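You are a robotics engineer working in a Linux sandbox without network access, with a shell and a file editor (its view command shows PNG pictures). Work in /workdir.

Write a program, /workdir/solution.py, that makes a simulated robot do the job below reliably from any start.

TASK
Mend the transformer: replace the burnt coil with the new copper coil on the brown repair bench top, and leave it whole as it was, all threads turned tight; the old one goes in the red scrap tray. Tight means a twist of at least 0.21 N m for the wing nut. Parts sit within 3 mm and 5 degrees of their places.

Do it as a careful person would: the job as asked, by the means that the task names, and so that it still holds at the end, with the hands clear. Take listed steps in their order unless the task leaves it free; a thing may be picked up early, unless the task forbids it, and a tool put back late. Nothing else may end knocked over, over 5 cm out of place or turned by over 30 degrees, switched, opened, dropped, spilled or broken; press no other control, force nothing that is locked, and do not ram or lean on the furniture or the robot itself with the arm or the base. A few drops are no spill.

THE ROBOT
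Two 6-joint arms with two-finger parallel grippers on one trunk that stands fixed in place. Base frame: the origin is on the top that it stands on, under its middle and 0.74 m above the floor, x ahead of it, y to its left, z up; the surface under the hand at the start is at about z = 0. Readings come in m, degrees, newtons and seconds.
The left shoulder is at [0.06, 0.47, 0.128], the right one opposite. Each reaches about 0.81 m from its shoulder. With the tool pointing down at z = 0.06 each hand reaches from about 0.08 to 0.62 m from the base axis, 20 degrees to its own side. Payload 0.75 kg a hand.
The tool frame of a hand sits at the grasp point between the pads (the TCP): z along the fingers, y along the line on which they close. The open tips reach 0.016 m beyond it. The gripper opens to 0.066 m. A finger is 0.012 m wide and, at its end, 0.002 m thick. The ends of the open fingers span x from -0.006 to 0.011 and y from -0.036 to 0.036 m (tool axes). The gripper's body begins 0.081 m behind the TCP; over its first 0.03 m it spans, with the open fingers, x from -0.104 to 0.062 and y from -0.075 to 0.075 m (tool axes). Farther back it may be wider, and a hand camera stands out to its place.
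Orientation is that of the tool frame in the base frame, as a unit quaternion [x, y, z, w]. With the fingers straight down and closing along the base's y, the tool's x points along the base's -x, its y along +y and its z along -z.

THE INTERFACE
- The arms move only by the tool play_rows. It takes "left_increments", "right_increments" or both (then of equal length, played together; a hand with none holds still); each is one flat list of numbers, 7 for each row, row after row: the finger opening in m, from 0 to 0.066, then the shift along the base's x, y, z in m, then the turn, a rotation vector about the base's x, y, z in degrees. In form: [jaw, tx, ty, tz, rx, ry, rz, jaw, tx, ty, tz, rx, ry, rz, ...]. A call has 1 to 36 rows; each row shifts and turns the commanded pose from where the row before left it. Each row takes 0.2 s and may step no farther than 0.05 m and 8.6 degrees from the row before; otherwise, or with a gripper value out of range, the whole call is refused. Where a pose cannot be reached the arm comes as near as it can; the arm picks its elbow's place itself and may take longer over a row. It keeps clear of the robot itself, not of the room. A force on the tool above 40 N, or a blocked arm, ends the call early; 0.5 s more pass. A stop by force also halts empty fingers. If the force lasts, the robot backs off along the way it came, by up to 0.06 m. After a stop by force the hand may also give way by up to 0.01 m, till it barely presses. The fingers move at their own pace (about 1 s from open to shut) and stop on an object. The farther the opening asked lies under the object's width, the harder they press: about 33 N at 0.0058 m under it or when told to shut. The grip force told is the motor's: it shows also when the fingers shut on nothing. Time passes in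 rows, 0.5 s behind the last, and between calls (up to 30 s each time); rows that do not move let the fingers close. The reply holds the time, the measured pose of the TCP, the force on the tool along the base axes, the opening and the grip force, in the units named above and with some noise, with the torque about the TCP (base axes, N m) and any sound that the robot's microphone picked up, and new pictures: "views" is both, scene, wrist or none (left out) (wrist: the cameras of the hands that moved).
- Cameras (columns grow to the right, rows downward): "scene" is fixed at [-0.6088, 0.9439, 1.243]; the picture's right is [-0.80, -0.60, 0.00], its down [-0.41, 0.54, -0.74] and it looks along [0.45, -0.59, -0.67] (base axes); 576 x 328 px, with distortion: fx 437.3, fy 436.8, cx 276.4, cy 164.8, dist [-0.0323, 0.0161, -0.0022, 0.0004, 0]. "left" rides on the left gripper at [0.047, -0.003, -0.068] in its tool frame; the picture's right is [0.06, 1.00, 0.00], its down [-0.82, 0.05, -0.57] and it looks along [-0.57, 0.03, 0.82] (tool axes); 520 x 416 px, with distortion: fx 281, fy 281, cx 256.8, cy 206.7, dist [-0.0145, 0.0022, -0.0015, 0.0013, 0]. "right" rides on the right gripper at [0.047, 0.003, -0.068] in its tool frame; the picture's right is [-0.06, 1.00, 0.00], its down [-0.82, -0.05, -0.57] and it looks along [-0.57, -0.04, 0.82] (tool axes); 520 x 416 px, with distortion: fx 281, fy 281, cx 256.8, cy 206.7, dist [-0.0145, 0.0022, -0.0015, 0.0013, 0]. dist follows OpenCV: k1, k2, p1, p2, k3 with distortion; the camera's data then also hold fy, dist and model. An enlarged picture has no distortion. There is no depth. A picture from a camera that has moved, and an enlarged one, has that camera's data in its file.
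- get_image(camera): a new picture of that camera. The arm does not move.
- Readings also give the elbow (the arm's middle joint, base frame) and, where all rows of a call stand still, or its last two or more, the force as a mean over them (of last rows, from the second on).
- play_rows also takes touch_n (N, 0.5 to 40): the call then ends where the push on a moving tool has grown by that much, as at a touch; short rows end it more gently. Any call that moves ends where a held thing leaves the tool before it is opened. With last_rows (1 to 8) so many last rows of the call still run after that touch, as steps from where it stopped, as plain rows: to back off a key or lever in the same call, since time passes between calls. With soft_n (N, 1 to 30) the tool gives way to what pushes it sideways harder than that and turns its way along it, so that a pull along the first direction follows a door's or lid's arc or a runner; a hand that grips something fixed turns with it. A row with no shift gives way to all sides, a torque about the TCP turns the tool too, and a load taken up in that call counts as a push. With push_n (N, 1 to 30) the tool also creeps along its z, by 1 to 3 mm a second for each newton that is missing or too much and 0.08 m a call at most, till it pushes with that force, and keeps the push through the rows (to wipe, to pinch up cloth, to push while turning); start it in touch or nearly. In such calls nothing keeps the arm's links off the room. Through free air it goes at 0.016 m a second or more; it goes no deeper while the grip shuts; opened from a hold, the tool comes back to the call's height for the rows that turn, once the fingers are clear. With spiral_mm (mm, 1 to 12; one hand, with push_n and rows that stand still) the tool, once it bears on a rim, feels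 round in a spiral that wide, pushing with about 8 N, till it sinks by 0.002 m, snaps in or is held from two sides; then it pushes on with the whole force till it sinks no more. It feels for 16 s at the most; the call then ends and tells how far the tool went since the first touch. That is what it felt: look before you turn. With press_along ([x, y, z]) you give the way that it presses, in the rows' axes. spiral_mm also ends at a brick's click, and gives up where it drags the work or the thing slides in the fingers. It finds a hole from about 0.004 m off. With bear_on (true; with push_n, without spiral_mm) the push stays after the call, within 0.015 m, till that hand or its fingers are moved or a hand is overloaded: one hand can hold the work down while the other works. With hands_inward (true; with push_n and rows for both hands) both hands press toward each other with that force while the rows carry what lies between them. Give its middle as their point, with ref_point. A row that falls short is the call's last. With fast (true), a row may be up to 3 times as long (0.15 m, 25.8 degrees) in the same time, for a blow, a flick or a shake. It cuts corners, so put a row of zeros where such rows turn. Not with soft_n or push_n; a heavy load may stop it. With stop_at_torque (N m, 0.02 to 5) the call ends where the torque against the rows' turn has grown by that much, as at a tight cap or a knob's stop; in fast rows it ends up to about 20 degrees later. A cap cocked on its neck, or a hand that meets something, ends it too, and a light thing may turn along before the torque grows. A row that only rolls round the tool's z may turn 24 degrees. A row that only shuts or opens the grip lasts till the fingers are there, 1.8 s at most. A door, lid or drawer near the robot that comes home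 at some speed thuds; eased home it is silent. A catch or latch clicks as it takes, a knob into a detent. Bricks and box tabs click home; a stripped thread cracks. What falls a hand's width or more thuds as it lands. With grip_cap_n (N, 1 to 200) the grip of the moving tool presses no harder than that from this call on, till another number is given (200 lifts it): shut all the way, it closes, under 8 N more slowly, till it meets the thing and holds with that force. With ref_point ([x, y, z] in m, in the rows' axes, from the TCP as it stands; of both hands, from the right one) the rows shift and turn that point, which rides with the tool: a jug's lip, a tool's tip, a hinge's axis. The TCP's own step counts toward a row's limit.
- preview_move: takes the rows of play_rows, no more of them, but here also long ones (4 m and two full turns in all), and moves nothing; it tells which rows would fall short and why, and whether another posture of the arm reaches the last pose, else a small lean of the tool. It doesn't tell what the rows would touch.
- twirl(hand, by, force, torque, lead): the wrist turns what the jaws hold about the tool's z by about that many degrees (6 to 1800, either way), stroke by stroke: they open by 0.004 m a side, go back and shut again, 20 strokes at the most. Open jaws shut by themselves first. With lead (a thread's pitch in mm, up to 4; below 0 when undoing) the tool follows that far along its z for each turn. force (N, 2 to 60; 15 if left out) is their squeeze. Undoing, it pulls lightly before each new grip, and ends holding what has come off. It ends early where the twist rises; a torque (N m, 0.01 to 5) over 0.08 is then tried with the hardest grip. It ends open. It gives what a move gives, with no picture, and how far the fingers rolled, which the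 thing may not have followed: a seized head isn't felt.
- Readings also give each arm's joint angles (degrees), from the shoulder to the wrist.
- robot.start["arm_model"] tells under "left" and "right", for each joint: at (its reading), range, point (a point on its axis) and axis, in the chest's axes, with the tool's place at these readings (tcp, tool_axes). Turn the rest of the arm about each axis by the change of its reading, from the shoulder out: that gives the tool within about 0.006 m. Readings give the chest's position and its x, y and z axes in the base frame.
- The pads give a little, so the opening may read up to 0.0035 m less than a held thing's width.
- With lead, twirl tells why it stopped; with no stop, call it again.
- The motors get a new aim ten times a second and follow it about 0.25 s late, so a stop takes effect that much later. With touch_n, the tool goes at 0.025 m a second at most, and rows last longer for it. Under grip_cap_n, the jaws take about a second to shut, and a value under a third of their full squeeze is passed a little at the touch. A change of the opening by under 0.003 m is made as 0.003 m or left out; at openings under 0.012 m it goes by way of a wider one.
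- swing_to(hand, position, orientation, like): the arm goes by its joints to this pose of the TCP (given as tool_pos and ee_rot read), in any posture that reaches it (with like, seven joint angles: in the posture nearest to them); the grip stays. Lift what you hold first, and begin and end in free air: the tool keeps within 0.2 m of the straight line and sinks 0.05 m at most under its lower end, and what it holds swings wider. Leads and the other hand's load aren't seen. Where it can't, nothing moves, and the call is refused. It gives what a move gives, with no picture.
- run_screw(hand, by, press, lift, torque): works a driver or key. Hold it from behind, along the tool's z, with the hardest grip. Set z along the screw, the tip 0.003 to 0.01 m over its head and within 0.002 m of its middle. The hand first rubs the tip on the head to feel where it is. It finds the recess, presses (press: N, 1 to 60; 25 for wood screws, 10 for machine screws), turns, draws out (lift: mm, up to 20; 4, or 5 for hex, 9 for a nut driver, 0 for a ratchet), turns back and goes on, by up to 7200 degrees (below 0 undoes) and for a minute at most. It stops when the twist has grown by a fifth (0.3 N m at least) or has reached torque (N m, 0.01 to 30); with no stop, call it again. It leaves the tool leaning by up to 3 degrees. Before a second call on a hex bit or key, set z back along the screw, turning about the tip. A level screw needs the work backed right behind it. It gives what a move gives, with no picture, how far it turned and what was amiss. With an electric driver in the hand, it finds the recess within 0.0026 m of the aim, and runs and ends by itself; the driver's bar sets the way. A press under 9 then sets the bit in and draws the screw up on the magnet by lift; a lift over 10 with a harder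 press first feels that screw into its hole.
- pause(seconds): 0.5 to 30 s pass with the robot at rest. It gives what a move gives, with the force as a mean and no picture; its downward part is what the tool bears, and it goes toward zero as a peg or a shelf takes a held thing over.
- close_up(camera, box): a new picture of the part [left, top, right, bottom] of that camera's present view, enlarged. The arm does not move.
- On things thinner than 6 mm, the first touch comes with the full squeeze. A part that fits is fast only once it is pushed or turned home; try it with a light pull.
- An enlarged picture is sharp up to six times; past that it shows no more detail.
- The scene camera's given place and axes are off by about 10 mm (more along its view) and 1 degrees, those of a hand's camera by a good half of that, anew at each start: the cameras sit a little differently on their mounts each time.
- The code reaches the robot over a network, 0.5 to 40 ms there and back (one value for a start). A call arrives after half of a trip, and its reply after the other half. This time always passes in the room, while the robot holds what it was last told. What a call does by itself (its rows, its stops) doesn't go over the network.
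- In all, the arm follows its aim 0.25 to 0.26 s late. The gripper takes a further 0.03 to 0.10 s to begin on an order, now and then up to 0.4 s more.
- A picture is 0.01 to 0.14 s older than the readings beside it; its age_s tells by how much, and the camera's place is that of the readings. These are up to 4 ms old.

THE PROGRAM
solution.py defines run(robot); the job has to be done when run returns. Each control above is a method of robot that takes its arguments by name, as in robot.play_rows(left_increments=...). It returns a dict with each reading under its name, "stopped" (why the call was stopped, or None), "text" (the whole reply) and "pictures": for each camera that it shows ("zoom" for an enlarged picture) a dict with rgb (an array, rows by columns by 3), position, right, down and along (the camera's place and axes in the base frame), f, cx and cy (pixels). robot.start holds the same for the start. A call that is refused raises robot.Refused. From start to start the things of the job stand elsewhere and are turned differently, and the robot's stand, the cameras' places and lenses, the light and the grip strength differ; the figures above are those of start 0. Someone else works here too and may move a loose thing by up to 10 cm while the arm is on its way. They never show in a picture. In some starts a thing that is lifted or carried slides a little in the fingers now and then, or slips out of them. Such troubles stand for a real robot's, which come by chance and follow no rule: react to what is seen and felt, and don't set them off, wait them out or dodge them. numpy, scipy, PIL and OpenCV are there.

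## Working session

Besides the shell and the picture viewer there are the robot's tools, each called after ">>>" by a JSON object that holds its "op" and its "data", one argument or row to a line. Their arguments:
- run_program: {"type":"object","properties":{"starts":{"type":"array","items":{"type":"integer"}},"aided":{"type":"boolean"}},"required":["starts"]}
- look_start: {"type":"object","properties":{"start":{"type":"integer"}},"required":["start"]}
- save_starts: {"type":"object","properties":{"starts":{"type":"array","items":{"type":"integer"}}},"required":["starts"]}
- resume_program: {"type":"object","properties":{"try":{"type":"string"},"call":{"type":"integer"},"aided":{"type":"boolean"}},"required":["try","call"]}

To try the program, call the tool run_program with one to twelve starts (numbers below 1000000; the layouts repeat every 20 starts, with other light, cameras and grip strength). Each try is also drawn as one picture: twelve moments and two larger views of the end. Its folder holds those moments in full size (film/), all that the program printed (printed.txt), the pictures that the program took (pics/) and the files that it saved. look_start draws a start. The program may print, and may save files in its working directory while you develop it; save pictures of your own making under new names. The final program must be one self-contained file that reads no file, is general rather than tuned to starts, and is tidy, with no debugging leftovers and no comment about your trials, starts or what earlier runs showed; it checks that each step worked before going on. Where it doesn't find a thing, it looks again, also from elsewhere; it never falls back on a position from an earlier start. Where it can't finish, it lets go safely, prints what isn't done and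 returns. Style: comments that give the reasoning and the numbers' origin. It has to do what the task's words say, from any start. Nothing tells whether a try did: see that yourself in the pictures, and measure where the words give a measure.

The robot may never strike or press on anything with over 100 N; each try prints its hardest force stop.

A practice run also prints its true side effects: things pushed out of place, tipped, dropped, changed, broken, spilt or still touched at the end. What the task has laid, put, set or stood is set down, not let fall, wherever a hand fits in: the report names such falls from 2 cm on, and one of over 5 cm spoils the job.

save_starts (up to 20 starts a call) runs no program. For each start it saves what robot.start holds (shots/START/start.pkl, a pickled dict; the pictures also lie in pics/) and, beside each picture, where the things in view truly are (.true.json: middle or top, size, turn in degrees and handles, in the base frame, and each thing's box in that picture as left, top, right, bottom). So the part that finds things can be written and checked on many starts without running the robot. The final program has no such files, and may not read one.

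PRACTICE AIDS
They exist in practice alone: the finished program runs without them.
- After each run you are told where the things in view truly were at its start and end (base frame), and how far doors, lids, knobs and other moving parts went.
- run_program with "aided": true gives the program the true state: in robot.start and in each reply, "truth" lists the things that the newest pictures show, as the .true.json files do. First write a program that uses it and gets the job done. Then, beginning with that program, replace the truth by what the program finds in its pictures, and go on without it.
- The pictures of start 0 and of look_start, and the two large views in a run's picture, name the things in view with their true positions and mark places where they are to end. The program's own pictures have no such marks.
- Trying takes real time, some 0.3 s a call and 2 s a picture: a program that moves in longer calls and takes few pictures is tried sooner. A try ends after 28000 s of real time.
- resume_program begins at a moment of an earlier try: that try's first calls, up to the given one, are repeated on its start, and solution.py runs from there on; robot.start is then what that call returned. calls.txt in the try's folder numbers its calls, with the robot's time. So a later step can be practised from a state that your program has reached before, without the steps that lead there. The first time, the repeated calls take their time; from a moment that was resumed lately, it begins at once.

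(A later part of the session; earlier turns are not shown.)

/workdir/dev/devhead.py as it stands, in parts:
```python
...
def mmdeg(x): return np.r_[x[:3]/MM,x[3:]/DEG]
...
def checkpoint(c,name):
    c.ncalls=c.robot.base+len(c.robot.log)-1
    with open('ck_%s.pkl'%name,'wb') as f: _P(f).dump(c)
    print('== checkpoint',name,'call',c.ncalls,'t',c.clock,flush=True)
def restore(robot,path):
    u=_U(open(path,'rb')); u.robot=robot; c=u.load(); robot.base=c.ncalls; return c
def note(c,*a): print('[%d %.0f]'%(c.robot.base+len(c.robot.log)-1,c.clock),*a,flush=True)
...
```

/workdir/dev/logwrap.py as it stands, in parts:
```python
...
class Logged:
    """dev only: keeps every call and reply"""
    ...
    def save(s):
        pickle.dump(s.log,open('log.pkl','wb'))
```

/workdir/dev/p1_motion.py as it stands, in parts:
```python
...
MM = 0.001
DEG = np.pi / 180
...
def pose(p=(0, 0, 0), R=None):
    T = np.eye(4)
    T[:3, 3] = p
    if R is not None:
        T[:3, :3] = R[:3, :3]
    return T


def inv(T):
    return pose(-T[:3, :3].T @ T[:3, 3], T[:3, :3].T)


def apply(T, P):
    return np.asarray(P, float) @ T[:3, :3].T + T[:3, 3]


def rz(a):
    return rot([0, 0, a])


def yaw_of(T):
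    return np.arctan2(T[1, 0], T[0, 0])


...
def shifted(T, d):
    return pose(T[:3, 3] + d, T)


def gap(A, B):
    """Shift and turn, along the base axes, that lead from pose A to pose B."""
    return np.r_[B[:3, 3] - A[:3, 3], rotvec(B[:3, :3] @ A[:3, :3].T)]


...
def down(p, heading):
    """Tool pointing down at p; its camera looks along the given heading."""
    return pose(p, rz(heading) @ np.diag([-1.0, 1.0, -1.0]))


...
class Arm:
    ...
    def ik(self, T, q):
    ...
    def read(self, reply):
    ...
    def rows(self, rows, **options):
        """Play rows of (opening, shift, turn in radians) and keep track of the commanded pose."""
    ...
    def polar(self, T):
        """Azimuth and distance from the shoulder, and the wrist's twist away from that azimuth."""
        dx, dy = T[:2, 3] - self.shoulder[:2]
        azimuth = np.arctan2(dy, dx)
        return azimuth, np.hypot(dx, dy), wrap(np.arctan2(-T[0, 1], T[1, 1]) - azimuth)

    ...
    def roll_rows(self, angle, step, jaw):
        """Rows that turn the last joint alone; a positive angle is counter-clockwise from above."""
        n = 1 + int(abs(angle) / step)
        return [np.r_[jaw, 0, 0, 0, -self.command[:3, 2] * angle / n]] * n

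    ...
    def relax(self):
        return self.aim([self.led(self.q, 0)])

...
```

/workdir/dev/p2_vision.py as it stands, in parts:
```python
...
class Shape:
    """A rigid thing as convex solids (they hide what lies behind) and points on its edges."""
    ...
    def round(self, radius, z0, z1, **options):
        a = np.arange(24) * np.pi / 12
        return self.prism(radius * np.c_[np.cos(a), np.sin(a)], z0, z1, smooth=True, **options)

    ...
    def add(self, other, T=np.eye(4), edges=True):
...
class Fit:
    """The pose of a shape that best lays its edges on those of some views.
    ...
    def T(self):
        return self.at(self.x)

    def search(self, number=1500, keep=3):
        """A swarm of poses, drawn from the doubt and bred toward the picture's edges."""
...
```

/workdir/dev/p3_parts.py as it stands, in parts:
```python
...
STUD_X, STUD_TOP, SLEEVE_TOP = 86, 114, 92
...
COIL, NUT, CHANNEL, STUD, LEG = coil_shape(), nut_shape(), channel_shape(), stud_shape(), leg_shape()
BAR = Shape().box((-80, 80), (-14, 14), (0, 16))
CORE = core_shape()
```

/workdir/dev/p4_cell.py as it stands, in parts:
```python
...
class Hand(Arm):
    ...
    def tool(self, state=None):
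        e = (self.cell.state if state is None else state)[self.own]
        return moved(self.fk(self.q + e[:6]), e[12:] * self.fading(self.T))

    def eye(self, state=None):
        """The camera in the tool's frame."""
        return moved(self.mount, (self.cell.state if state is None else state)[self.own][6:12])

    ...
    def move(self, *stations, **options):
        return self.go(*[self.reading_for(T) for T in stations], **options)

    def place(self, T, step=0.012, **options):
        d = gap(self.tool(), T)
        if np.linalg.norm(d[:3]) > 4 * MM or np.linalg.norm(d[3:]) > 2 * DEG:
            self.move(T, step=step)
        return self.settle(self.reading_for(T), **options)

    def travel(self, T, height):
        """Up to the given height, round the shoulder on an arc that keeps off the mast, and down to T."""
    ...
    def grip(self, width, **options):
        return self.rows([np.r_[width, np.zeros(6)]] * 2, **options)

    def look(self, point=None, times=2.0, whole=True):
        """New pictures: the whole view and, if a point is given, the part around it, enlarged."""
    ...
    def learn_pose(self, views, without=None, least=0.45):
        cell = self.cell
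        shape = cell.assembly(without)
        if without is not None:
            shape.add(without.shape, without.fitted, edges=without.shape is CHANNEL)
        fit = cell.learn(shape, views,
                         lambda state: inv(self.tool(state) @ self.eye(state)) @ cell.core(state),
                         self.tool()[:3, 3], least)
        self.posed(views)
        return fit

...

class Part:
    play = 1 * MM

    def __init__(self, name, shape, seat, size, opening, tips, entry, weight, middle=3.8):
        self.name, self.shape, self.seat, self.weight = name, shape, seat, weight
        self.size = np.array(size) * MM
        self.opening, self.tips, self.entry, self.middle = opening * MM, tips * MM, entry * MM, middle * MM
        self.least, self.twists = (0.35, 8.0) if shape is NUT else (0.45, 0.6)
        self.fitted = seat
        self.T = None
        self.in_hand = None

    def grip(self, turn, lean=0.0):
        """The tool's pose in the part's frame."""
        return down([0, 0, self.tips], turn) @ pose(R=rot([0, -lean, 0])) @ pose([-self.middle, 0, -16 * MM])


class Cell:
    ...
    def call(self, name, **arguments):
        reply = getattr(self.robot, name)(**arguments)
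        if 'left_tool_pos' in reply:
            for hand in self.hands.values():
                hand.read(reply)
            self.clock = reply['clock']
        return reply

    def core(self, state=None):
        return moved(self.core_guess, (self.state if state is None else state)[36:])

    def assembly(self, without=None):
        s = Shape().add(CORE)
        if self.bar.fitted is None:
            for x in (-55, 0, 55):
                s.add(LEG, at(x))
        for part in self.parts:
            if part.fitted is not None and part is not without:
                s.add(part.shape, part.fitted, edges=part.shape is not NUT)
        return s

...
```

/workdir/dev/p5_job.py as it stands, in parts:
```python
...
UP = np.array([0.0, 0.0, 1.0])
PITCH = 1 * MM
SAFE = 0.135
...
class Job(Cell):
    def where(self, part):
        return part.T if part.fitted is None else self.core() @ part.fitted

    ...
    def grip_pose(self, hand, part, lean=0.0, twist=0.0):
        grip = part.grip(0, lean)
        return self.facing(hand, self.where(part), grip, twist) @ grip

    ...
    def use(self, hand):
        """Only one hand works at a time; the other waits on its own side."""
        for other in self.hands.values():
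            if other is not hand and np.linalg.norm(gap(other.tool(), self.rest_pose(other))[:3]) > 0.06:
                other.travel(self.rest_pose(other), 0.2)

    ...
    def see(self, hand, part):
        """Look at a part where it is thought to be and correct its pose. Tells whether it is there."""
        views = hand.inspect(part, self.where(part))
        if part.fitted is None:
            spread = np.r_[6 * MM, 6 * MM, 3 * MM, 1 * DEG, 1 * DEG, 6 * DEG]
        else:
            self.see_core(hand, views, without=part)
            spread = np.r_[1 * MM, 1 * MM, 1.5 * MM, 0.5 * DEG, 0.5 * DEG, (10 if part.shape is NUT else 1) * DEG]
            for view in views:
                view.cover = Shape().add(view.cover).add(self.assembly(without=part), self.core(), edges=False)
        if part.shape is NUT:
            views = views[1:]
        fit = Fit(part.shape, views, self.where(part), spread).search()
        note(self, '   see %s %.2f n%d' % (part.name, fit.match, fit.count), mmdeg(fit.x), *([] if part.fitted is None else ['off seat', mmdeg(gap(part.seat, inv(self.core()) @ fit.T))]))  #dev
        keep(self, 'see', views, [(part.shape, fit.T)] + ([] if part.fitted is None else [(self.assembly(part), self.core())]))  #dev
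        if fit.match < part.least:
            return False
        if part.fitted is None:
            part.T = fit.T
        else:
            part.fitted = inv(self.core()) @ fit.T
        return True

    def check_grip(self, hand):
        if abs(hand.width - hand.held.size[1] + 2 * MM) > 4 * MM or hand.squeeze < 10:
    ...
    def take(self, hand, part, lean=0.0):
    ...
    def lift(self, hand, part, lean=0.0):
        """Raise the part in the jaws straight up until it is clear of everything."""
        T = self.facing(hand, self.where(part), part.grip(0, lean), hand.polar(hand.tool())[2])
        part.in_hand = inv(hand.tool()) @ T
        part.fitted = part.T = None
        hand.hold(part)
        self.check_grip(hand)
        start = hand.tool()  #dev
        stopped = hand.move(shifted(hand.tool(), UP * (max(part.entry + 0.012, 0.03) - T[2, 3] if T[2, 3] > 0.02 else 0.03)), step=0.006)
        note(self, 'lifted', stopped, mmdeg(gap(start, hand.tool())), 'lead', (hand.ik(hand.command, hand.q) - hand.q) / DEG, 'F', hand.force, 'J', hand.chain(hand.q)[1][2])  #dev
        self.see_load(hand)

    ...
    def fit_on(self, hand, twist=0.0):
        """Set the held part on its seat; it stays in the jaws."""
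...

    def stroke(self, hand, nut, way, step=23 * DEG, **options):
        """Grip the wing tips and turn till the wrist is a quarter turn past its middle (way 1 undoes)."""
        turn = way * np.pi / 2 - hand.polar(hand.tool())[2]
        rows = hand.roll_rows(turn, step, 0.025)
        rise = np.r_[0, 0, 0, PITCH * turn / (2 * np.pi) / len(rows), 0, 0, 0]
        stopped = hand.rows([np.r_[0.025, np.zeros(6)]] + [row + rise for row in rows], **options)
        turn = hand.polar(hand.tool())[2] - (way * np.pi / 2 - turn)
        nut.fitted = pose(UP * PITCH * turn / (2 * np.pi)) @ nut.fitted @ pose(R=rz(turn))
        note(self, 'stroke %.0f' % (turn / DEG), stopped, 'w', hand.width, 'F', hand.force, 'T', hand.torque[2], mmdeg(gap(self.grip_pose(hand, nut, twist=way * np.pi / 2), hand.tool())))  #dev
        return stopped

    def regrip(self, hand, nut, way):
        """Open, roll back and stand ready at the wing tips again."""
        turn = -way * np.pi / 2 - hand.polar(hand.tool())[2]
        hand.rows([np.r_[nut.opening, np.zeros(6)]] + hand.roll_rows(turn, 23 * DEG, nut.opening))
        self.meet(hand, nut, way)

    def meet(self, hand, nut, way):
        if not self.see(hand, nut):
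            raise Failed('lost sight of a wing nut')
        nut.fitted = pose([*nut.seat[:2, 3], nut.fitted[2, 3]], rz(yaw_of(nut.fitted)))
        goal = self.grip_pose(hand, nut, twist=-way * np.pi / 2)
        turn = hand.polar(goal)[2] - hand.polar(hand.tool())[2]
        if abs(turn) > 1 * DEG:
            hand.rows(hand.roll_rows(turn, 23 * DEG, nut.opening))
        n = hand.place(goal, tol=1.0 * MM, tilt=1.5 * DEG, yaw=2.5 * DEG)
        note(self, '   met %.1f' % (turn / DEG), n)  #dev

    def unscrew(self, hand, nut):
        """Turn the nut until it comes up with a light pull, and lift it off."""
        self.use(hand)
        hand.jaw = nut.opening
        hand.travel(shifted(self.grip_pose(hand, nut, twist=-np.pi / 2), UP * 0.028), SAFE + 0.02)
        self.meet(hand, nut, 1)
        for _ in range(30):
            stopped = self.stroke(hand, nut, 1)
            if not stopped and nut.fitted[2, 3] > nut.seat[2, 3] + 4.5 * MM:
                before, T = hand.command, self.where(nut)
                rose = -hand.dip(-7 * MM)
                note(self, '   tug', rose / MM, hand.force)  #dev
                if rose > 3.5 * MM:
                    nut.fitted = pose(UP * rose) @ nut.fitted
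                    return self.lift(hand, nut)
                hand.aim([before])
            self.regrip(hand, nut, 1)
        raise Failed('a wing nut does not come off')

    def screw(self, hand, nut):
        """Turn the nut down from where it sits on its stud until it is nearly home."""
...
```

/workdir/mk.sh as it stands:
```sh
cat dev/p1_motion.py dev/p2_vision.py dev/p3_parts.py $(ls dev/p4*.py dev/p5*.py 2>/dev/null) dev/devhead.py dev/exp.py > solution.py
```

View /tmp/m.png

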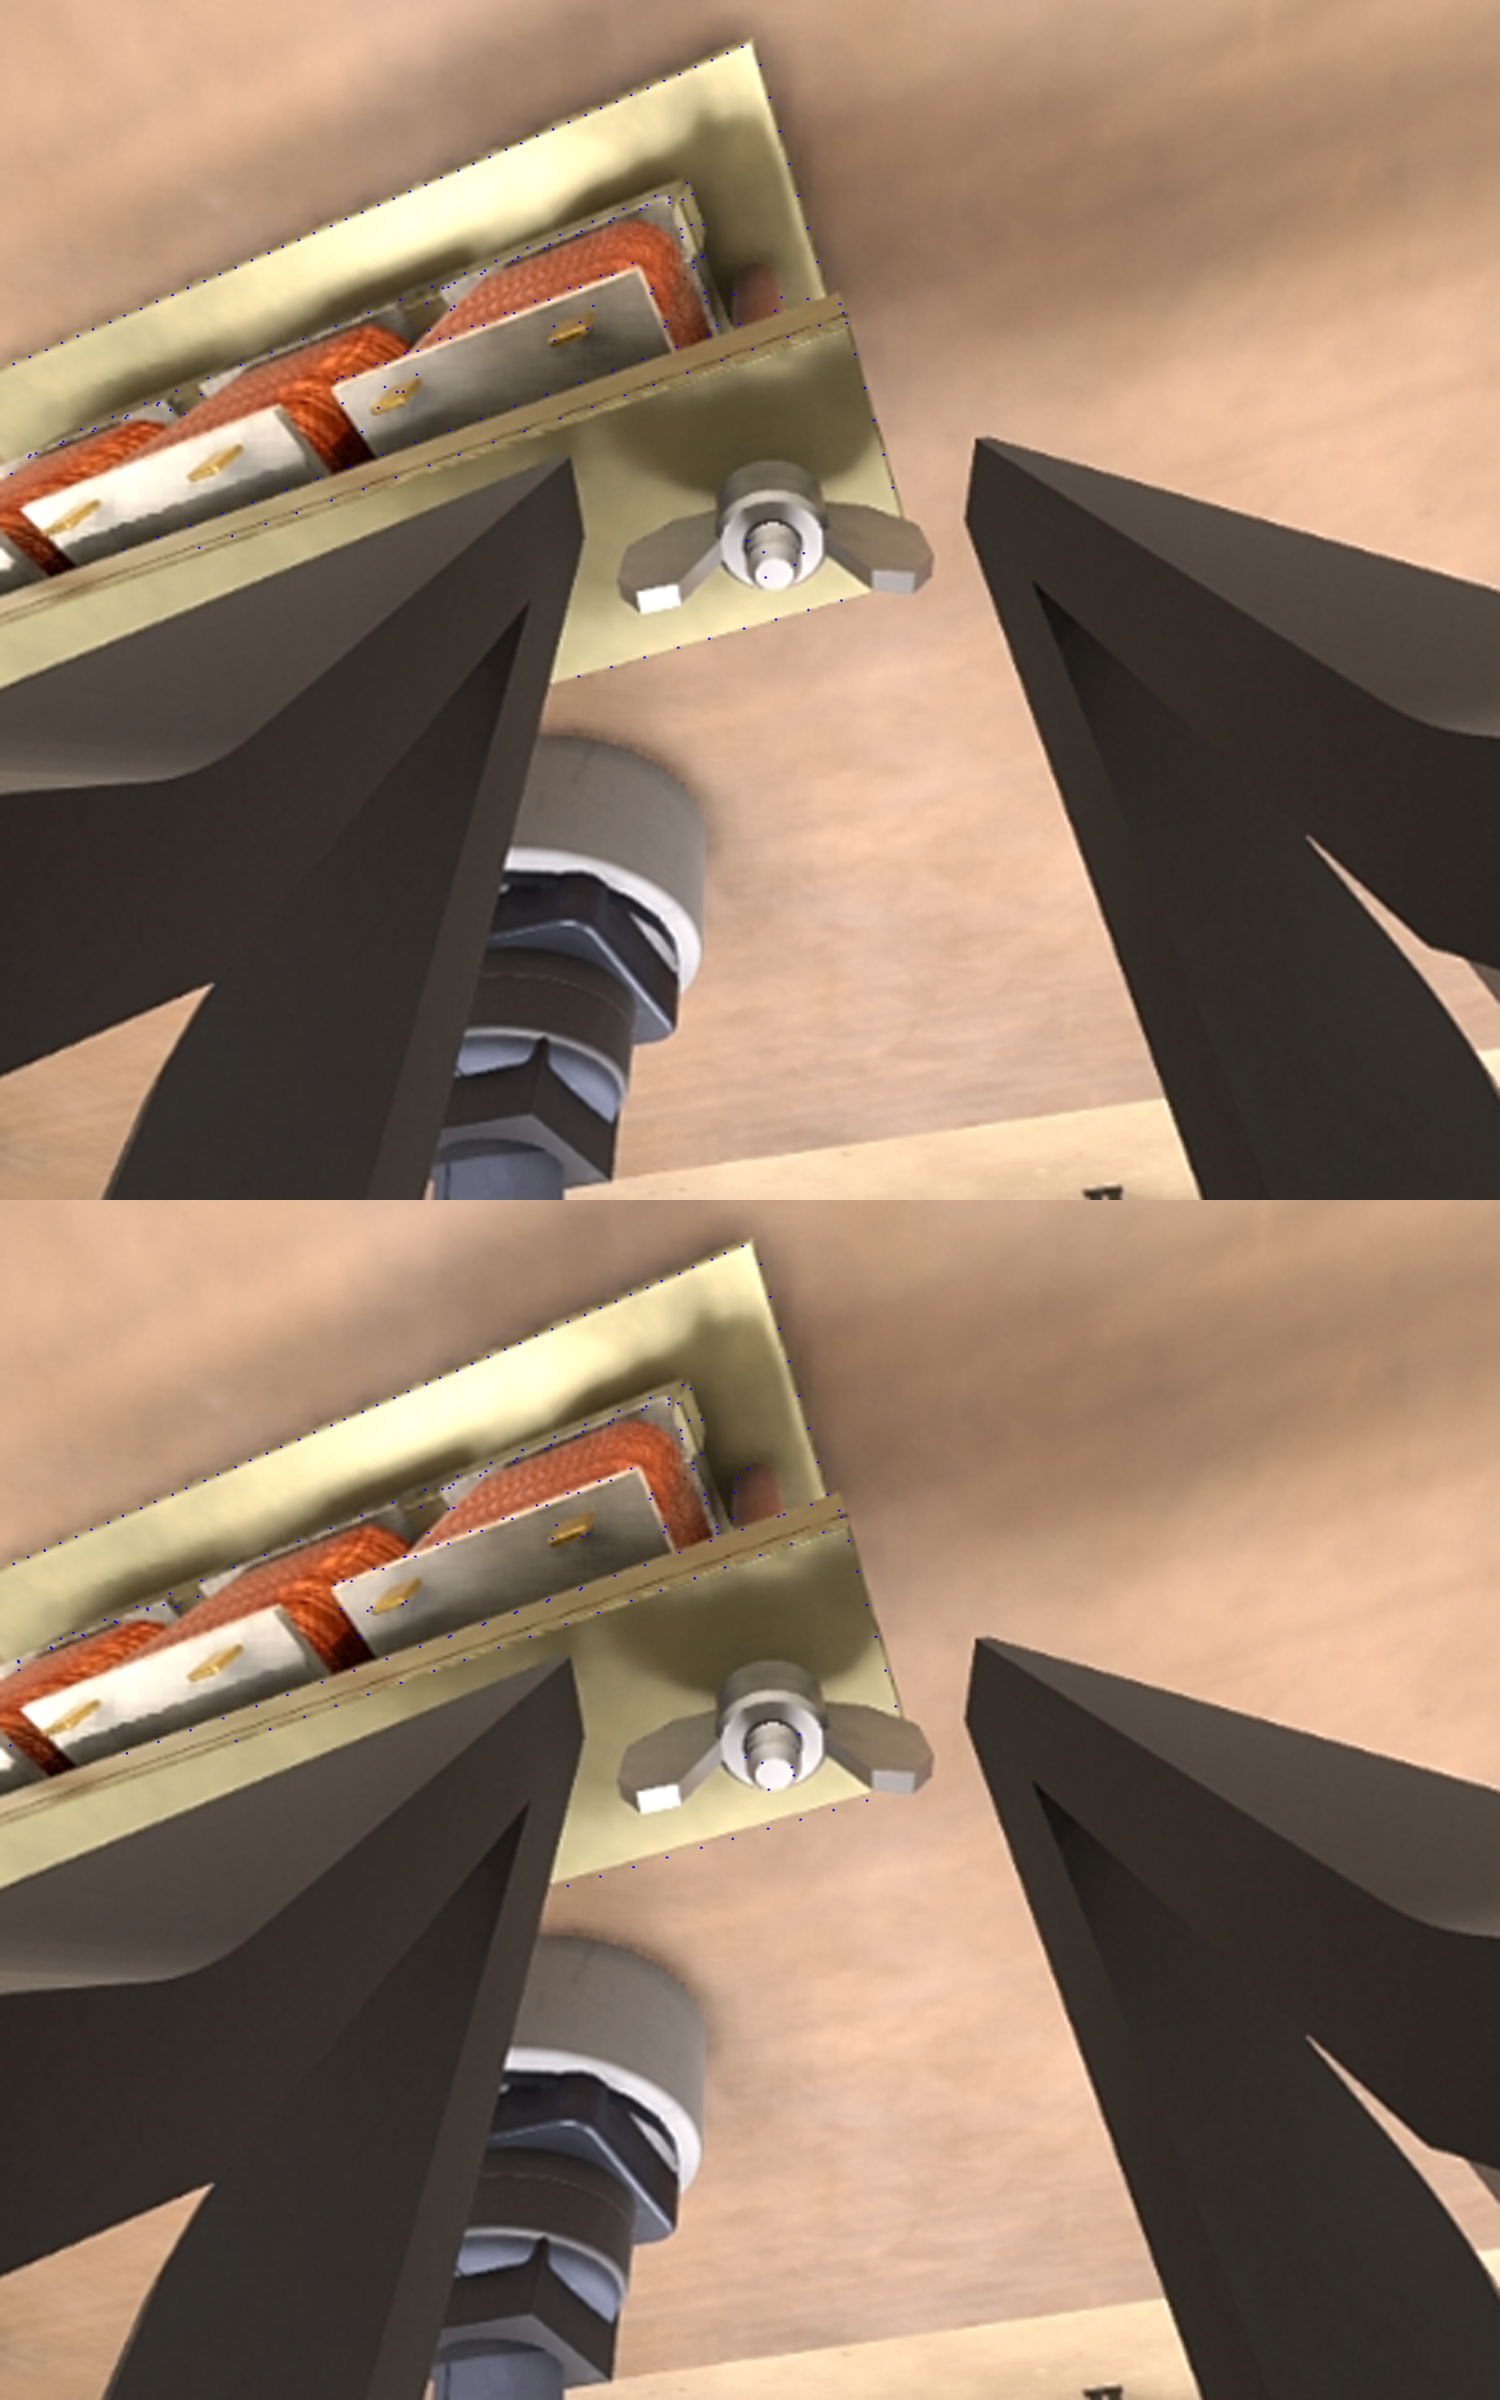

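```bash
cd /workdir && python3 - <<'EOF'
import re
def sub(f,a,b,n=1):
    s=open(f).read(); assert s.count(a)>=1,(f,a); open(f,'w').write(s.replace(a,b) if n==0 else s.replace(a,b,n))
sub('dev/p3_parts.py',"BAR = Shape()","STUD_END = Shape().round(2, -0.1, 0, edges='t')\nBAR = Shape()")
sub('dev/p4_cell.py',"class Part:\n    play = 1 * MM\n","class Part:\n    play = 1 * MM\n    moved = False\n")
sub('dev/p4_cell.py',"edges=part.shape is not NUT)","edges=part.shape is not NUT and not part.moved)")
sub('dev/p4_cell.py',"edges=without.shape is CHANNEL)","edges=without.shape is CHANNEL and not without.moved)")
sub('dev/p5_job.py',"        part.fitted = part.T = None\n","        part.fitted, part.T, part.moved = None, None, True\n")
sub('dev/p5_job.py',"""        else:
            part.fitted = inv(self.core()) @ fit.T
        return True
""","""        elif part.shape is NUT:
            part.fitted = pose([*part.seat[:2, 3], self.gauge(views, fit.T)], rz(yaw_of(inv(self.core()) @ fit.T)))
        else:
            part.fitted = inv(self.core()) @ fit.T
        return True

    def gauge(self, views, T):
        \"\"\"The height of a nut seen at T, from how far the stud's end stands out of it.\"\"\"
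        height = (inv(self.core()) @ T)[2, 3]
        for view in views:
            view.cover = Shape().add(NUT, T)
        axes = np.kron(np.eye(2), T[:3, :3])
        spread = np.r_[0.05 * MM, 0.05 * MM, 1.2 * MM, [0.01 * DEG] * 3]
        end = Fit(STUD_END, views, T @ pose(UP * (STUD_TOP * MM - height)), axes * spread ** 2 @ axes.T).search()
        note(self, '   gauge %.2f n%d %.2f' % (end.match, end.count, 15.13 - (inv(T) @ end.T)[2, 3] / MM))  #dev
        return (STUD_TOP + 0.13) * MM - (inv(T) @ end.T)[2, 3] if end.match > 0.4 else height
""")
sub('dev/p5_job.py',"        nut.fitted = pose([*nut.seat[:2, 3], nut.fitted[2, 3]], rz(yaw_of(nut.fitted)))\n","")
sub('dev/p5_job.py',"""    def stroke(self, hand, nut, way, step=23 * DEG, **options):
        \"\"\"Grip the wing tips and turn till the wrist is a quarter turn past its middle (way 1 undoes).\"\"\"
        turn = way * np.pi / 2 - hand.polar(hand.tool())[2]
""","""    def stroke(self, hand, nut, way, most=np.inf, step=23 * DEG, **options):
        \"\"\"Grip the wing tips and turn till the wrist is a quarter turn past its middle (way 1 undoes).\"\"\"
        start = hand.polar(hand.tool())[2]
        turn = np.clip(way * np.pi / 2 - start, -most, most)
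""")
sub('dev/p5_job.py',"turn = hand.polar(hand.tool())[2] - (way * np.pi / 2 - turn)","turn = hand.polar(hand.tool())[2] - start")
sub('dev/p5_job.py',"""        for _ in range(30):
            self.stroke(hand, nut, -1)
            self.regrip(hand, nut, -1)
            if nut.fitted[2, 3] < nut.seat[2, 3] + 1.0 * MM:
                return
""","""        for _ in range(30):
            left = (nut.fitted[2, 3] - nut.seat[2, 3] - 0.1 * MM) / PITCH * 2 * np.pi
            if left < 15 * DEG:
                return
            self.stroke(hand, nut, -1, left)
            self.regrip(hand, nut, -1)
""")
EOF
cat > dev/exp.py <<'EOF'

def curve(c,hand,nut,top):
    hand.grip(0.025)
    for k in range(40):
        st=hand.rows(hand.roll_rows(-3*DEG,23*DEG,0.025)+[np.r_[0.025,np.zeros(6)]]*2)
        lead=(hand.ik(hand.command,hand.q)-hand.q)/DEG
        r=c.call('get_image',camera='scene')
        note(c,st,'q7 %.2f lead %.2f'%(hand.q[5]/DEG,lead[5]),hand.torque,hand.width,[(t['yaw'],t['centre'][2]) for t in r['truth'] if t['name'] in('wing nut','clamp channel')])
        if hand.torque[2]>top or st: break
def away(c,hand,nut):
    hand.relax(); hand.grip(nut.opening); hand.move(shifted(hand.tool(),UP*0.03),step=0.008)
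def back(c,hand,nut):
    c.use(hand); hand.jaw=nut.opening
    hand.travel(shifted(c.grip_pose(hand,nut,twist=np.pi/2),UP*0.028),SAFE+0.02); c.meet(hand,nut,-1)
def steps(c):
    L,R=c.hands['left'],c.hands['right']; a,b=c.nuts
    return [('screwR',lambda:(c.meet(R,a,-1),c.screw(R,a),away(c,R,a))),('nutL2',lambda:c.take(L,b)),('fitL',lambda:c.fit_on(L,np.pi/2)),('screwL',lambda:c.screw(L,b)),
      ('tightL',lambda:(curve(c,L,b,0.5),away(c,L,b))),('tightR',lambda:(back(c,R,a),curve(c,R,a,0.5),away(c,R,a))),('tightL2',lambda:(back(c,L,b),curve(c,L,b,0.5),away(c,L,b)))]
RESUME='/workdir/runs/023_start3/ck_screwR.pkl'
def run(robot):
    import traceback
    robot=Logged(robot)
    c=restore(robot,RESUME); c.step=0
    for p in c.parts: p.moved=True
    try:
        for name,f in steps(c)[c.step:]:
            f(); c.step+=1; checkpoint(c,name)
    except Exception as e: traceback.print_exc(file=sys.stdout)
    finally:
        robot.save()
EOF
sh mk.sh
```

```text
(no output)
```

>>> {"op": "resume_program", "data": {
  "try": "023_start3",
  "call": 514,
  "aided": true
}}

```text
start 3: the program ran to its end; ended at 1030 s after 283 calls; force stops 0; side effects: none; picture: runs/026_start3/film.png
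truly, at the start (base frame, m): copper coil middle [0.155, 0.015, 0.056], turned -90.0 degrees; copper coil middle [0.052, -0.159, 0.03], turned -130.0 degrees; copper coil middle [0.155, -0.095, 0.056], turned -90.0 degrees; laminated bar middle [0.155, -0.04, 0.088], turned -90.0 degrees; clamp channel middle [0.155, -0.04, 0.093], turned -90.0 degrees; wing nut middle [0.155, 0.046, 0.107], turned -90.0 degrees; wing nut middle [0.155, -0.126, 0.107], turned -90.0 degrees; burnt coil middle [0.155, -0.04, 0.056], turned -90.0 degrees; red scrap tray top [0.185, 0.235, 0.004], turned -90.0 degrees; leaflet middle [0.406, -0.135, 0.133], turned -106.0 degrees; red scrap tray middle [0.185, 0.235, 0.015], turned -90.0 degrees; transformer core middle [0.155, -0.04, 0.057], turned -90.0 degrees
truly, at the end (base frame, m): copper coil middle [0.155, 0.015, 0.056], turned -90.0 degrees; copper coil middle [0.155, -0.04, 0.056], turned -90.0 degrees; copper coil middle [0.155, -0.095, 0.056], turned -90.0 degrees; laminated bar middle [0.155, -0.041, 0.088], turned -90.0 degrees; clamp channel middle [0.155, -0.041, 0.093], turned -90.0 degrees; wing nut middle [0.155, 0.046, 0.107], turned -136.0 degrees; wing nut middle [0.155, -0.126, 0.107], turned 72.0 degrees; burnt coil middle [0.184, 0.237, 0.034], turned -90.0 degrees; red scrap tray top [0.185, 0.235, 0.004], turned -90.0 degrees; transformer core middle [0.155, -0.04, 0.057], turned -90.0 degrees; red scrap tray middle [0.185, 0.235, 0.015], turned -90.0 degrees; leaflet middle [0.406, -0.135, 0.133], turned -106.0 degrees
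 [-0.11 -0.03  0.36] 0.0316 [(-90.0, 0.093), (-136.0, 0.107), (74.0, 0.107)]
[769 1001] None q7 -87.10 lead 1.64 [ 0.24 -0.05  0.31] 0.0316 [(-90.0, 0.093), (-136.0, 0.107), (72.0, 0.107)]
[771 1002] None q7 -83.93 lead 1.48 [ 0.01 -0.01  0.34] 0.0313 [(-90.0, 0.093), (-136.0, 0.107), (72.0, 0.107)]
[773 1004] None q7 -80.50 lead 1.04 [ 0.24 -0.15  0.26] 0.0307 [(-90.0, 0.093), (-136.0, 0.107), (71.0, 0.107)]
[775 1005] None q7 -77.42 lead 0.96 [ 0.14 -0.22  0.28] 0.0313 [(-90.0, 0.093), (-136.0, 0.107), (71.0, 0.107)]
[777 1006] None q7 -74.39 lead 0.93 [ 0.04 -0.17  0.2 ] 0.031 [(-90.0, 0.093), (-136.0, 0.107), (71.0, 0.107)]
[779 1007] None q7 -70.83 lead 0.36 [ 0.15 -0.05  0.11] 0.0307 [(-90.0, 0.093), (-136.0, 0.107), (71.0, 0.107)]
[781 1008] None q7 -67.73 lead 0.26 [ 0.15 -0.18  0.09] 0.0302 [(-90.0, 0.093), (-136.0, 0.107), (71.0, 0.107)]
[783 1010] None q7 -64.70 lead 0.23 [ 0.07 -0.1   0.08] 0.0296 [(-90.0, 0.093), (-136.0, 0.107), (71.0, 0.107)]
[785 1012] None q7 -61.61 lead 0.15 [ 0.   -0.02 -0.07] 0.0284 [(-90.0, 0.093), (-136.0, 0.107), (72.0, 0.107)]
[787 1013] None q7 -58.10 lead -0.36 [ 0.15  0.04 -0.1 ] 0.0261 [(-90.0, 0.093), (-136.0, 0.107), (72.0, 0.107)]
[790 1015] stopped in row 3 (right hand): the held thing left the tool; the commanded pose is now the measured one q7 -55.03 lead 0.07 [ 0.1   0.02 -0.07] 0.0255 [(-90.0, 0.093), (-136.0, 0.107), (72.0, 0.107)]
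== checkpoint tightR call 793 t 1019.3
[797 1030]    core 0.71 n347 [ 0.39 -0.09  0.02 -0.15  0.5   0.06]
[797 1030]    see wing nut 0.24 n307 [ 0.04  0.07 -0.44 -0.02  0.14 12.01] off seat [-0.07  0.04 -0.32 -0.16  0.02 45.34]
Traceback (most recent call last):
  File "solution.py", line 1212, in run
    f(); c.step+=1; checkpoint(c,name)
    ~^^
  File "solution.py", line 1203, in <lambda>
    ('tightL',lambda:(curve(c,L,b,0.5),away(c,L,b))),('tightR',lambda:(back(c,R,a),curve(c,R,a,0.5),away(c,R,a))),('tightL2',lambda:(back(c,L,b),curve(c,L,b,0.5),away(c,L,b)))]
                                                                                                                                     ~~~~^^^^^^^
  File "solution.py", line 1199, in back
    hand.travel(shifted(c.grip_pose(hand,nut,twist=np.pi/2),UP*0.028),SAFE+0.02); c.meet(hand,nut,-1)
                                                                                  ~~~~~~^^^^^^^^^^^^^
  File "solution.py", line 1103, in meet
    raise Failed('lost sight of a wing nut')
<run_path>.Failed: lost sight of a wing nut
```

```bash
cd /workdir && grep -v "   core\|   met\|see wing" runs/026_start3/printed.txt | cut -c1-170
```

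```text
[516 728]    gauge 0.88 n24 1.42
[518 733] stroke -180 None w 0.0316 F [-1.5 -4.8  0.3] T 0.08 [-1.33  0.47  2.23  0.43  0.26  0.33]
[521 736]    gauge 0.85 n24 0.94
[524 741] stroke -180 None w 0.0316 F [-1.3  0.2 -0.1] T 0.08 [-1.29  0.48  1.25  0.09  0.26  0.35]
[527 744]    gauge 0.87 n24 0.44
[529 748] stroke -121 None w 0.0316 F [0.6 4.  4.7] T 0.04 [-1.45 -0.85  1.45 -0.22  0.37  0.22]
[532 750]    gauge 0.87 n24 0.08
== checkpoint screwR call 537 t 757.7
[549 779] gripped wing nut 2 0.0313 32.4 [-0.21  0.32 -0.35  0.43 -0.2  -0.27]
[550 781] lifted None [-0.14  0.04 29.25  0.18 -0.03  0.04] lead [-0.09 -0.98 -0.3   0.06 -0.09 -0.13] F [-0.2 -1.9 -3.3] J [ 0.   -0.29 -0.23 -0.    0.    0.  ]
[552 781]    load 0.74 n491 [ 0.11 -0.38 -0.22  0.62  0.17  0.19] in hand [-0.82 -0.15 -0.14  0.18 -0.19 -0.18]
== checkpoint nutL2 call 552 t 780.7
[555 789]    load 0.66 n492 [-0.04  0.12  0.09  0.01 -0.15  0.2 ] in hand [-0.76 -0.12 -0.22 -0.01 -0.04 -0.2 ]
[573 812]    load 0.67 n492 [0.   0.12 0.01 0.03 0.01 0.21] in hand [-0.76 -0.12 -0.23 -0.02 -0.05 -0.21]
[573 812] align -1 [ 0.07 -0.27 -0.59 -0.51 -1.12  0.24]
[575 815] entered [0. 0.] 13.603929306033407 9.37082585449417 0.0 [ 0.   1.2 -2.1]
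[576 816]    dip from 104.3 went 0.1 [-1.4  5.5  3.7]
[576 816] rests at 104.25130008946691 [ 0.69  0.13  5.56  2.45  1.73 -0.17]
== checkpoint fitL call 576 t 816.5
[577 819] stroke -167 None w 0.0313 F [ 1.9 -5.6 13.6] T 0.06 [ 1.04 -0.42 -1.01  2.6   1.5  -0.31]
[580 822]    gauge 0.67 n24 5.48
[586 832] stroke -180 None w 0.0316 F [-0.1 -2.3 -0.6] T 0.08 [ 0.19  0.06  0.42 -0.1   0.36 -0.02]
[589 834]    gauge 0.55 n24 5.04
[591 839] stroke -180 None w 0.0316 F [ 1.1 -2.1  0. ] T 0.03 [ 0.65  0.08  0.43 -0.08  0.15  0.52]
[594 841]    gauge 0.54 n24 4.53
[596 846] stroke -180 None w 0.0316 F [ 1.2 -9.1  1.2] T 0.03 [-0.02  0.14  0.54 -0.1   0.31  0.48]
[599 849]    gauge 0.57 n24 4.06
[601 853] stroke -179 None w 0.0316 F [ 0.7 -0.5  0.5] T 0.12 [-0.17 -0.33  0.62 -0.23  0.29  0.3 ]
[604 856]    gauge 0.58 n24 3.58
[606 860] stroke -181 None w 0.0316 F [-0.7 -0.2  0.3] T 0.02 [ 0.12  0.08  0.99 -0.15  0.35  0.72]
[609 863]    gauge 0.60 n24 3.08
[610 866] stroke -177 None w 0.0316 F [-0.2  0.9  0.3] T 0.05 [ 0.22 -0.03  1.24 -0.1   0.25 -0.86]
[613 869]    gauge 0.62 n24 2.62
[615 873] stroke -181 None w 0.0316 F [ 2.1 -6.2  2.8] T 0.03 [ 0.71  0.03  0.74 -0.13  0.06  0.46]
[618 876]    gauge 0.57 n24 2.07
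[620 880] stroke -180 None w 0.0316 F [ 1.2 -4.9  2.7] T 0.04 [ 0.16 -0.12  0.49 -0.19  0.22  0.68]
[623 883]    gauge 0.57 n24 1.58
[625 887] stroke -179 None w 0.0316 F [ 2.  -1.2  0.4] T 0.06 [ 0.75  0.09  1.   -0.17  0.14  0.37]
[628 890]    gauge 0.59 n24 1.05
[630 894] stroke -180 None w 0.0316 F [ 1.9 -5.5  1.7] T 0.02 [ 1.06  0.16  1.42 -0.22  0.14  0.48]
[633 897]    gauge 0.60 n24 0.54
[636 903] stroke -159 None w 0.0316 F [ 1.2 -5.3 -0.5] T 0.06 [-0.11 -0.11  0.21  0.03  0.28 -0.18]
[639 905]    gauge 0.62 n24 0.12
== checkpoint screwL call 641 t 908.5
[644 911] None q7 111.10 lead -0.39 [0.29 0.12 0.1 ] 0.0316 [(-90.0, 0.094), (-59.0, 0.108), (134.0, 0.108)]
[646 912] None q7 108.07 lead -0.37 [-0.33 -0.08  0.07] 0.0316 [(-90.0, 0.094), (-62.0, 0.108), (134.0, 0.108)]
[648 914] None q7 105.43 lead -0.73 [-0.06  0.14  0.11] 0.0316 [(-90.0, 0.094), (-65.0, 0.108), (134.0, 0.108)]
[650 915] None q7 102.24 lead -0.53 [-0.04  0.14  0.1 ] 0.0316 [(-90.0, 0.094), (-68.0, 0.108), (134.0, 0.108)]
[652 916] None q7 99.38 lead -0.68 [-0.43 -0.07  0.11] 0.0316 [(-90.0, 0.094), (-71.0, 0.108), (134.0, 0.108)]
[654 917] None q7 96.14 lead -0.44 [0.02 0.15 0.08] 0.0316 [(-90.0, 0.094), (-75.0, 0.108), (134.0, 0.108)]
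[656 918] None q7 92.80 lead -0.10 [-0.01 -0.18  0.02] 0.0316 [(-90.0, 0.094), (-78.0, 0.108), (134.0, 0.108)]
[658 920] None q7 90.48 lead -0.78 [0.21 0.17 0.07] 0.0316 [(-90.0, 0.094), (-80.0, 0.108), (134.0, 0.108)]
[660 921] None q7 86.72 lead -0.02 [-0.24 -0.22  0.03] 0.0316 [(-90.0, 0.094), (-84.0, 0.108), (134.0, 0.108)]
[662 922] None q7 84.40 lead -0.69 [0.05 0.18 0.14] 0.0316 [(-90.0, 0.094), (-86.0, 0.108), (134.0, 0.108)]
[664 923] None q7 81.60 lead -0.90 [0.16 0.17 0.07] 0.0316 [(-90.0, 0.094), (-89.0, 0.108), (134.0, 0.108)]
[666 924] None q7 77.98 lead -0.28 [ 0.1  -0.15  0.06] 0.0316 [(-90.0, 0.094), (-93.0, 0.107), (134.0, 0.108)]
[668 926] None q7 75.06 lead -0.35 [0.28 0.22 0.06] 0.0316 [(-90.0, 0.094), (-96.0, 0.107), (134.0, 0.108)]
[670 927] None q7 72.30 lead -0.59 [0.18 0.23 0.11] 0.0316 [(-90.0, 0.094), (-98.0, 0.107), (134.0, 0.108)]
[672 928] None q7 69.10 lead -0.39 [0.26 0.19 0.09] 0.0316 [(-90.0, 0.094), (-102.0, 0.107), (134.0, 0.108)]
[674 929] None q7 66.37 lead -0.67 [0.34 0.09 0.12] 0.0316 [(-90.0, 0.094), (-104.0, 0.107), (134.0, 0.108)]
[676 930] None q7 63.10 lead -0.39 [-0.47 -0.14  0.12] 0.0316 [(-90.0, 0.094), (-108.0, 0.107), (134.0, 0.108)]
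[678 932] None q7 60.28 lead -0.58 [0.25 0.1  0.14] 0.0316 [(-90.0, 0.094), (-110.0, 0.107), (134.0, 0.108)]
[680 933] None q7 57.22 lead -0.51 [-0.4  -0.09  0.16] 0.0316 [(-90.0, 0.094), (-114.0, 0.107), (134.0, 0.108)]
[682 934] None q7 54.80 lead -1.09 [0.03 0.17 0.13] 0.0316 [(-90.0, 0.094), (-116.0, 0.107), (134.0, 0.108)]
[684 935] None q7 51.89 lead -1.18 [0.23 0.18 0.2 ] 0.0316 [(-90.0, 0.094), (-119.0, 0.107), (134.0, 0.108)]
[686 936] None q7 48.69 lead -0.98 [-0.07  0.12  0.24] 0.0316 [(-90.0, 0.094), (-122.0, 0.107), (134.0, 0.108)]
[688 938] None q7 46.09 lead -1.38 [-0.24  0.01  0.28] 0.0316 [(-90.0, 0.094), (-124.0, 0.107), (134.0, 0.108)]
[690 939] None q7 43.27 lead -1.56 [-0.12  0.    0.29] 0.0316 [(-90.0, 0.094), (-127.0, 0.107), (134.0, 0.108)]
[692 940] None q7 39.99 lead -1.28 [ 0.36 -0.1   0.27] 0.0316 [(-90.0, 0.094), (-130.0, 0.107), (134.0, 0.108)]
[694 941] None q7 37.36 lead -1.65 [0.18 0.09 0.34] 0.0316 [(-90.0, 0.094), (-133.0, 0.107), (134.0, 0.108)]
[696 942] None q7 34.38 lead -1.67 [ 0.08 -0.02  0.35] 0.0316 [(-90.0, 0.094), (-135.0, 0.107), (134.0, 0.108)]
[698 944] None q7 31.29 lead -1.57 [-0.34  0.06  0.36] 0.0316 [(-90.0, 0.094), (-136.0, 0.107), (134.0, 0.108)]
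[700 945] None q7 28.12 lead -1.40 [0.14 0.16 0.36] 0.0313 [(-90.0, 0.094), (-137.0, 0.107), (134.0, 0.108)]
[702 946] None q7 24.78 lead -1.06 [-0.26  0.1   0.31] 0.0313 [(-90.0, 0.094), (-137.0, 0.107), (134.0, 0.108)]
[704 947] None q7 21.47 lead -0.75 [-0.16  0.06  0.21] 0.031 [(-90.0, 0.094), (-138.0, 0.107), (134.0, 0.108)]
[706 948] None q7 18.08 lead -0.36 [-0.05 -0.12  0.12] 0.0302 [(-90.0, 0.094), (-137.0, 0.107), (134.0, 0.108)]
[708 950] None q7 14.81 lead -0.09 [ 0.26 -0.06  0.02] 0.0302 [(-90.0, 0.094), (-137.0, 0.107), (134.0, 0.108)]
[710 951] None q7 11.50 lead 0.22 [-0.35  0.08 -0.07] 0.0287 [(-90.0, 0.094), (-137.0, 0.107), (134.0, 0.108)]
[712 952] None q7 8.54 lead 0.19 [ 0.08  0.04 -0.08] 0.0281 [(-90.0, 0.094), (-137.0, 0.107), (134.0, 0.108)]
[715 954] stopped in row 3 (left hand): the held thing left the tool; the commanded pose is now the measured one q7 4.89 lead 0.06 [ 0.16  0.14 -0.04] 0.0255 [(-90.0, 0.0
== checkpoint tightL call 718 t 957.8
[722 969]    gauge 0.55 n24 0.09
[727 976] None q7 -148.78 lead 0.33 [-0.27 -0.07  0.11] 0.0316 [(-90.0, 0.094), (-136.0, 0.107), (132.0, 0.108)]
[729 977] None q7 -146.08 lead 0.63 [-0.26 -0.03  0.12] 0.0316 [(-90.0, 0.093), (-136.0, 0.107), (129.0, 0.108)]
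[731 978] None q7 -143.09 lead 0.64 [-0.37 -0.03  0.12] 0.0316 [(-90.0, 0.093), (-136.0, 0.107), (126.0, 0.108)]
[733 980] None q7 -140.32 lead 0.87 [-0.32  0.02  0.09] 0.0316 [(-90.0, 0.093), (-136.0, 0.107), (123.0, 0.108)]
[735 981] None q7 -136.81 lead 0.35 [0.27 0.06 0.05] 0.0316 [(-90.0, 0.093), (-136.0, 0.107), (120.0, 0.108)]
[737 982] None q7 -133.89 lead 0.44 [-0.34  0.05  0.12] 0.0316 [(-90.0, 0.093), (-136.0, 0.107), (117.0, 0.108)]
[739 983] None q7 -131.01 lead 0.56 [-0.38 -0.01  0.13] 0.0316 [(-90.0, 0.093), (-136.0, 0.107), (114.0, 0.108)]
[741 984] None q7 -128.07 lead 0.62 [-0.36  0.04  0.1 ] 0.0316 [(-90.0, 0.093), (-136.0, 0.107), (111.0, 0.108)]
[743 986] None q7 -124.63 lead 0.18 [0.14 0.09 0.09] 0.0316 [(-90.0, 0.093), (-136.0, 0.107), (108.0, 0.108)]
[745 987] None q7 -121.68 lead 0.23 [0.08 0.18 0.08] 0.0316 [(-90.0, 0.093), (-136.0, 0.107), (105.0, 0.108)]
[747 988] None q7 -118.46 lead 0.01 [0.07 0.11 0.1 ] 0.0316 [(-90.0, 0.093), (-136.0, 0.107), (102.0, 0.107)]
[749 989] None q7 -116.01 lead 0.56 [0.05 0.2  0.13] 0.0316 [(-90.0, 0.093), (-136.0, 0.107), (99.0, 0.107)]
[751 990] None q7 -112.72 lead 0.26 [0.23 0.06 0.13] 0.0316 [(-90.0, 0.093), (-136.0, 0.107), (96.0, 0.107)]
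[753 992] None q7 -110.36 lead 0.91 [ 0.13 -0.14  0.26] 0.0316 [(-90.0, 0.093), (-136.0, 0.107), (94.0, 0.107)]
[755 993] None q7 -107.15 lead 0.70 [0.21 0.05 0.16] 0.0316 [(-90.0, 0.093), (-136.0, 0.107), (91.0, 0.107)]
[757 994] None q7 -104.41 lead 0.96 [-0.14 -0.06  0.21] 0.0316 [(-90.0, 0.093), (-136.0, 0.107), (88.0, 0.107)]
[759 995] None q7 -101.40 lead 0.95 [-0.11 -0.04  0.21] 0.0316 [(-90.0, 0.093), (-136.0, 0.107), (85.0, 0.107)]
[761 996] None q7 -98.80 lead 1.34 [ 0.06 -0.09  0.28] 0.0316 [(-90.0, 0.093), (-136.0, 0.107), (82.0, 0.107)]
[763 998] None q7 -96.01 lead 1.56 [ 0.08 -0.11  0.29] 0.0316 [(-90.0, 0.093), (-136.0, 0.107), (80.0, 0.107)]
[765 999] None q7 -92.81 lead 1.35 [ 0.16 -0.08  0.34] 0.0316 [(-90.0, 0.093), (-136.0, 0.107), (76.0, 0.107)]
[767 1000] None q7 -90.19 lead 1.73 [-0.11 -0.03  0.36] 0.0316 [(-90.0, 0.093), (-136.0, 0.107), (74.0, 0.107)]
[769 1001] None q7 -87.10 lead 1.64 [ 0.24 -0.05  0.31] 0.0316 [(-90.0, 0.093), (-136.0, 0.107), (72.0, 0.107)]
[771 1002] None q7 -83.93 lead 1.48 [ 0.01 -0.01  0.34] 0.0313 [(-90.0, 0.093), (-136.0, 0.107), (72.0, 0.107)]
[773 1004] None q7 -80.50 lead 1.04 [ 0.24 -0.15  0.26] 0.0307 [(-90.0, 0.093), (-136.0, 0.107), (71.0, 0.107)]
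[775 1005] None q7 -77.42 lead 0.96 [ 0.14 -0.22  0.28] 0.0313 [(-90.0, 0.093), (-136.0, 0.107), (71.0, 0.107)]
[777 1006] None q7 -74.39 lead 0.93 [ 0.04 -0.17  0.2 ] 0.031 [(-90.0, 0.093), (-136.0, 0.107), (71.0, 0.107)]
[779 1007] None q7 -70.83 lead 0.36 [ 0.15 -0.05  0.11] 0.0307 [(-90.0, 0.093), (-136.0, 0.107), (71.0, 0.107)]
[781 1008] None q7 -67.73 lead 0.26 [ 0.15 -0.18  0.09] 0.0302 [(-90.0, 0.093), (-136.0, 0.107), (71.0, 0.107)]
[783 1010] None q7 -64.70 lead 0.23 [ 0.07 -0.1   0.08] 0.0296 [(-90.0, 0.093), (-136.0, 0.107), (71.0, 0.107)]
[785 1012] None q7 -61.61 lead 0.15 [ 0.   -0.02 -0.07] 0.0284 [(-90.0, 0.093), (-136.0, 0.107), (72.0, 0.107)]
[787 1013] None q7 -58.10 lead -0.36 [ 0.15  0.04 -0.1 ] 0.0261 [(-90.0, 0.093), (-136.0, 0.107), (72.0, 0.107)]
[790 1015] stopped in row 3 (right hand): the held thing left the tool; the commanded pose is now the measured one q7 -55.03 lead 0.07 [ 0.1   0.02 -0.07] 0.0255 [(-90.0,
== checkpoint tightR call 793 t 1019.3
Traceback (most recent call last):
  File "solution.py", line 1212, in run
    f(); c.step+=1; checkpoint(c,name)
    ~^^
  File "solution.py", line 1203, in <lambda>
    ('tightL',lambda:(curve(c,L,b,0.5),away(c,L,b))),('tightR',lambda:(back(c,R,a),curve(c,R,a,0.5),away(c,R,a))),('tightL2',lambda:(back(c,L,b),curve(c,L,b,0.5),away(c,L
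                                                                                                                                     ~~~~^^^^^^^
  File "solution.py", line 1199, in back
    hand.travel(shifted(c.grip_pose(hand,nut,twist=np.pi/2),UP*0.028),SAFE+0.02); c.meet(hand,nut,-1)
                                                                                  ~~~~~~^^^^^^^^^^^^^
  File "solution.py", line 1103, in meet
    raise Failed('lost sight of a wing nut')
<run_path>.Failed: lost sight of a wing nut
```

```bash
cd /workdir && cat > dev/exp.py <<'EOF'

def curve(c,hand,nut,top):
    hand.rows(hand.roll_rows(-95*DEG,23*DEG,nut.opening))
    T=hand.tool(); goal=down(apply(c.where(nut),[0,0,0.003+0.016]),0); goal=pose(goal[:3,3],rz(sum(hand.polar(T)[::2]))@goal[:3,:3])
    print('place',hand.place(goal,tol=0.8*MM,tol_z=1.0*MM,tilt=1.5*DEG,yaw=5*DEG),mmdeg(gap(goal,hand.tool())))
    hand.grip(0.004); print(hand.width,hand.squeeze)
    for k in range(34):
        st=hand.rows(hand.roll_rows(-4*DEG,23*DEG,0.004)+[np.r_[0.004,np.zeros(6)]]*2)
        lead=(hand.ik(hand.command,hand.q)-hand.q)/DEG
        r=c.call('get_image',camera='scene')
        note(c,st,'q7 %.1f lead %.2f'%(hand.q[5]/DEG,lead[5]),hand.torque[2],hand.width,hand.force,mmdeg(gap(goal,hand.tool()))[:3],[t['yaw'] for t in r['truth'] if t['name'] in('wing nut','clamp channel')])
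        if hand.torque[2]>top or st: break
    cv2.imwrite('fork_%s.png'%hand.side,hand.look()[0].rgb[:,:,::-1])
def away(c,hand,nut):
    hand.relax(); hand.grip(nut.opening); hand.move(shifted(hand.tool(),UP*0.03),step=0.008)
def back(c,hand,nut):
    c.use(hand); hand.jaw=nut.opening
    hand.travel(shifted(c.grip_pose(hand,nut,twist=np.pi/2),UP*0.028),SAFE+0.02); c.meet(hand,nut,-1)
def steps(c):
    L,R=c.hands['left'],c.hands['right']; a,b=c.nuts
    return [('tightL',lambda:(curve(c,L,b,0.45),away(c,L,b))),('tightR',lambda:(back(c,R,a),curve(c,R,a,0.9),away(c,R,a)))]
RESUME='/workdir/runs/026_start3/ck_screwL.pkl'
def run(robot):
    import traceback
    robot=Logged(robot)
    c=restore(robot,RESUME); c.step=0
    try:
        for name,f in steps(c)[c.step:]:
            f(); c.step+=1; checkpoint(c,name)
    except Exception as e: traceback.print_exc(file=sys.stdout)
    finally:
        robot.save()
EOF
sh mk.sh
```

```text
(no output)
```

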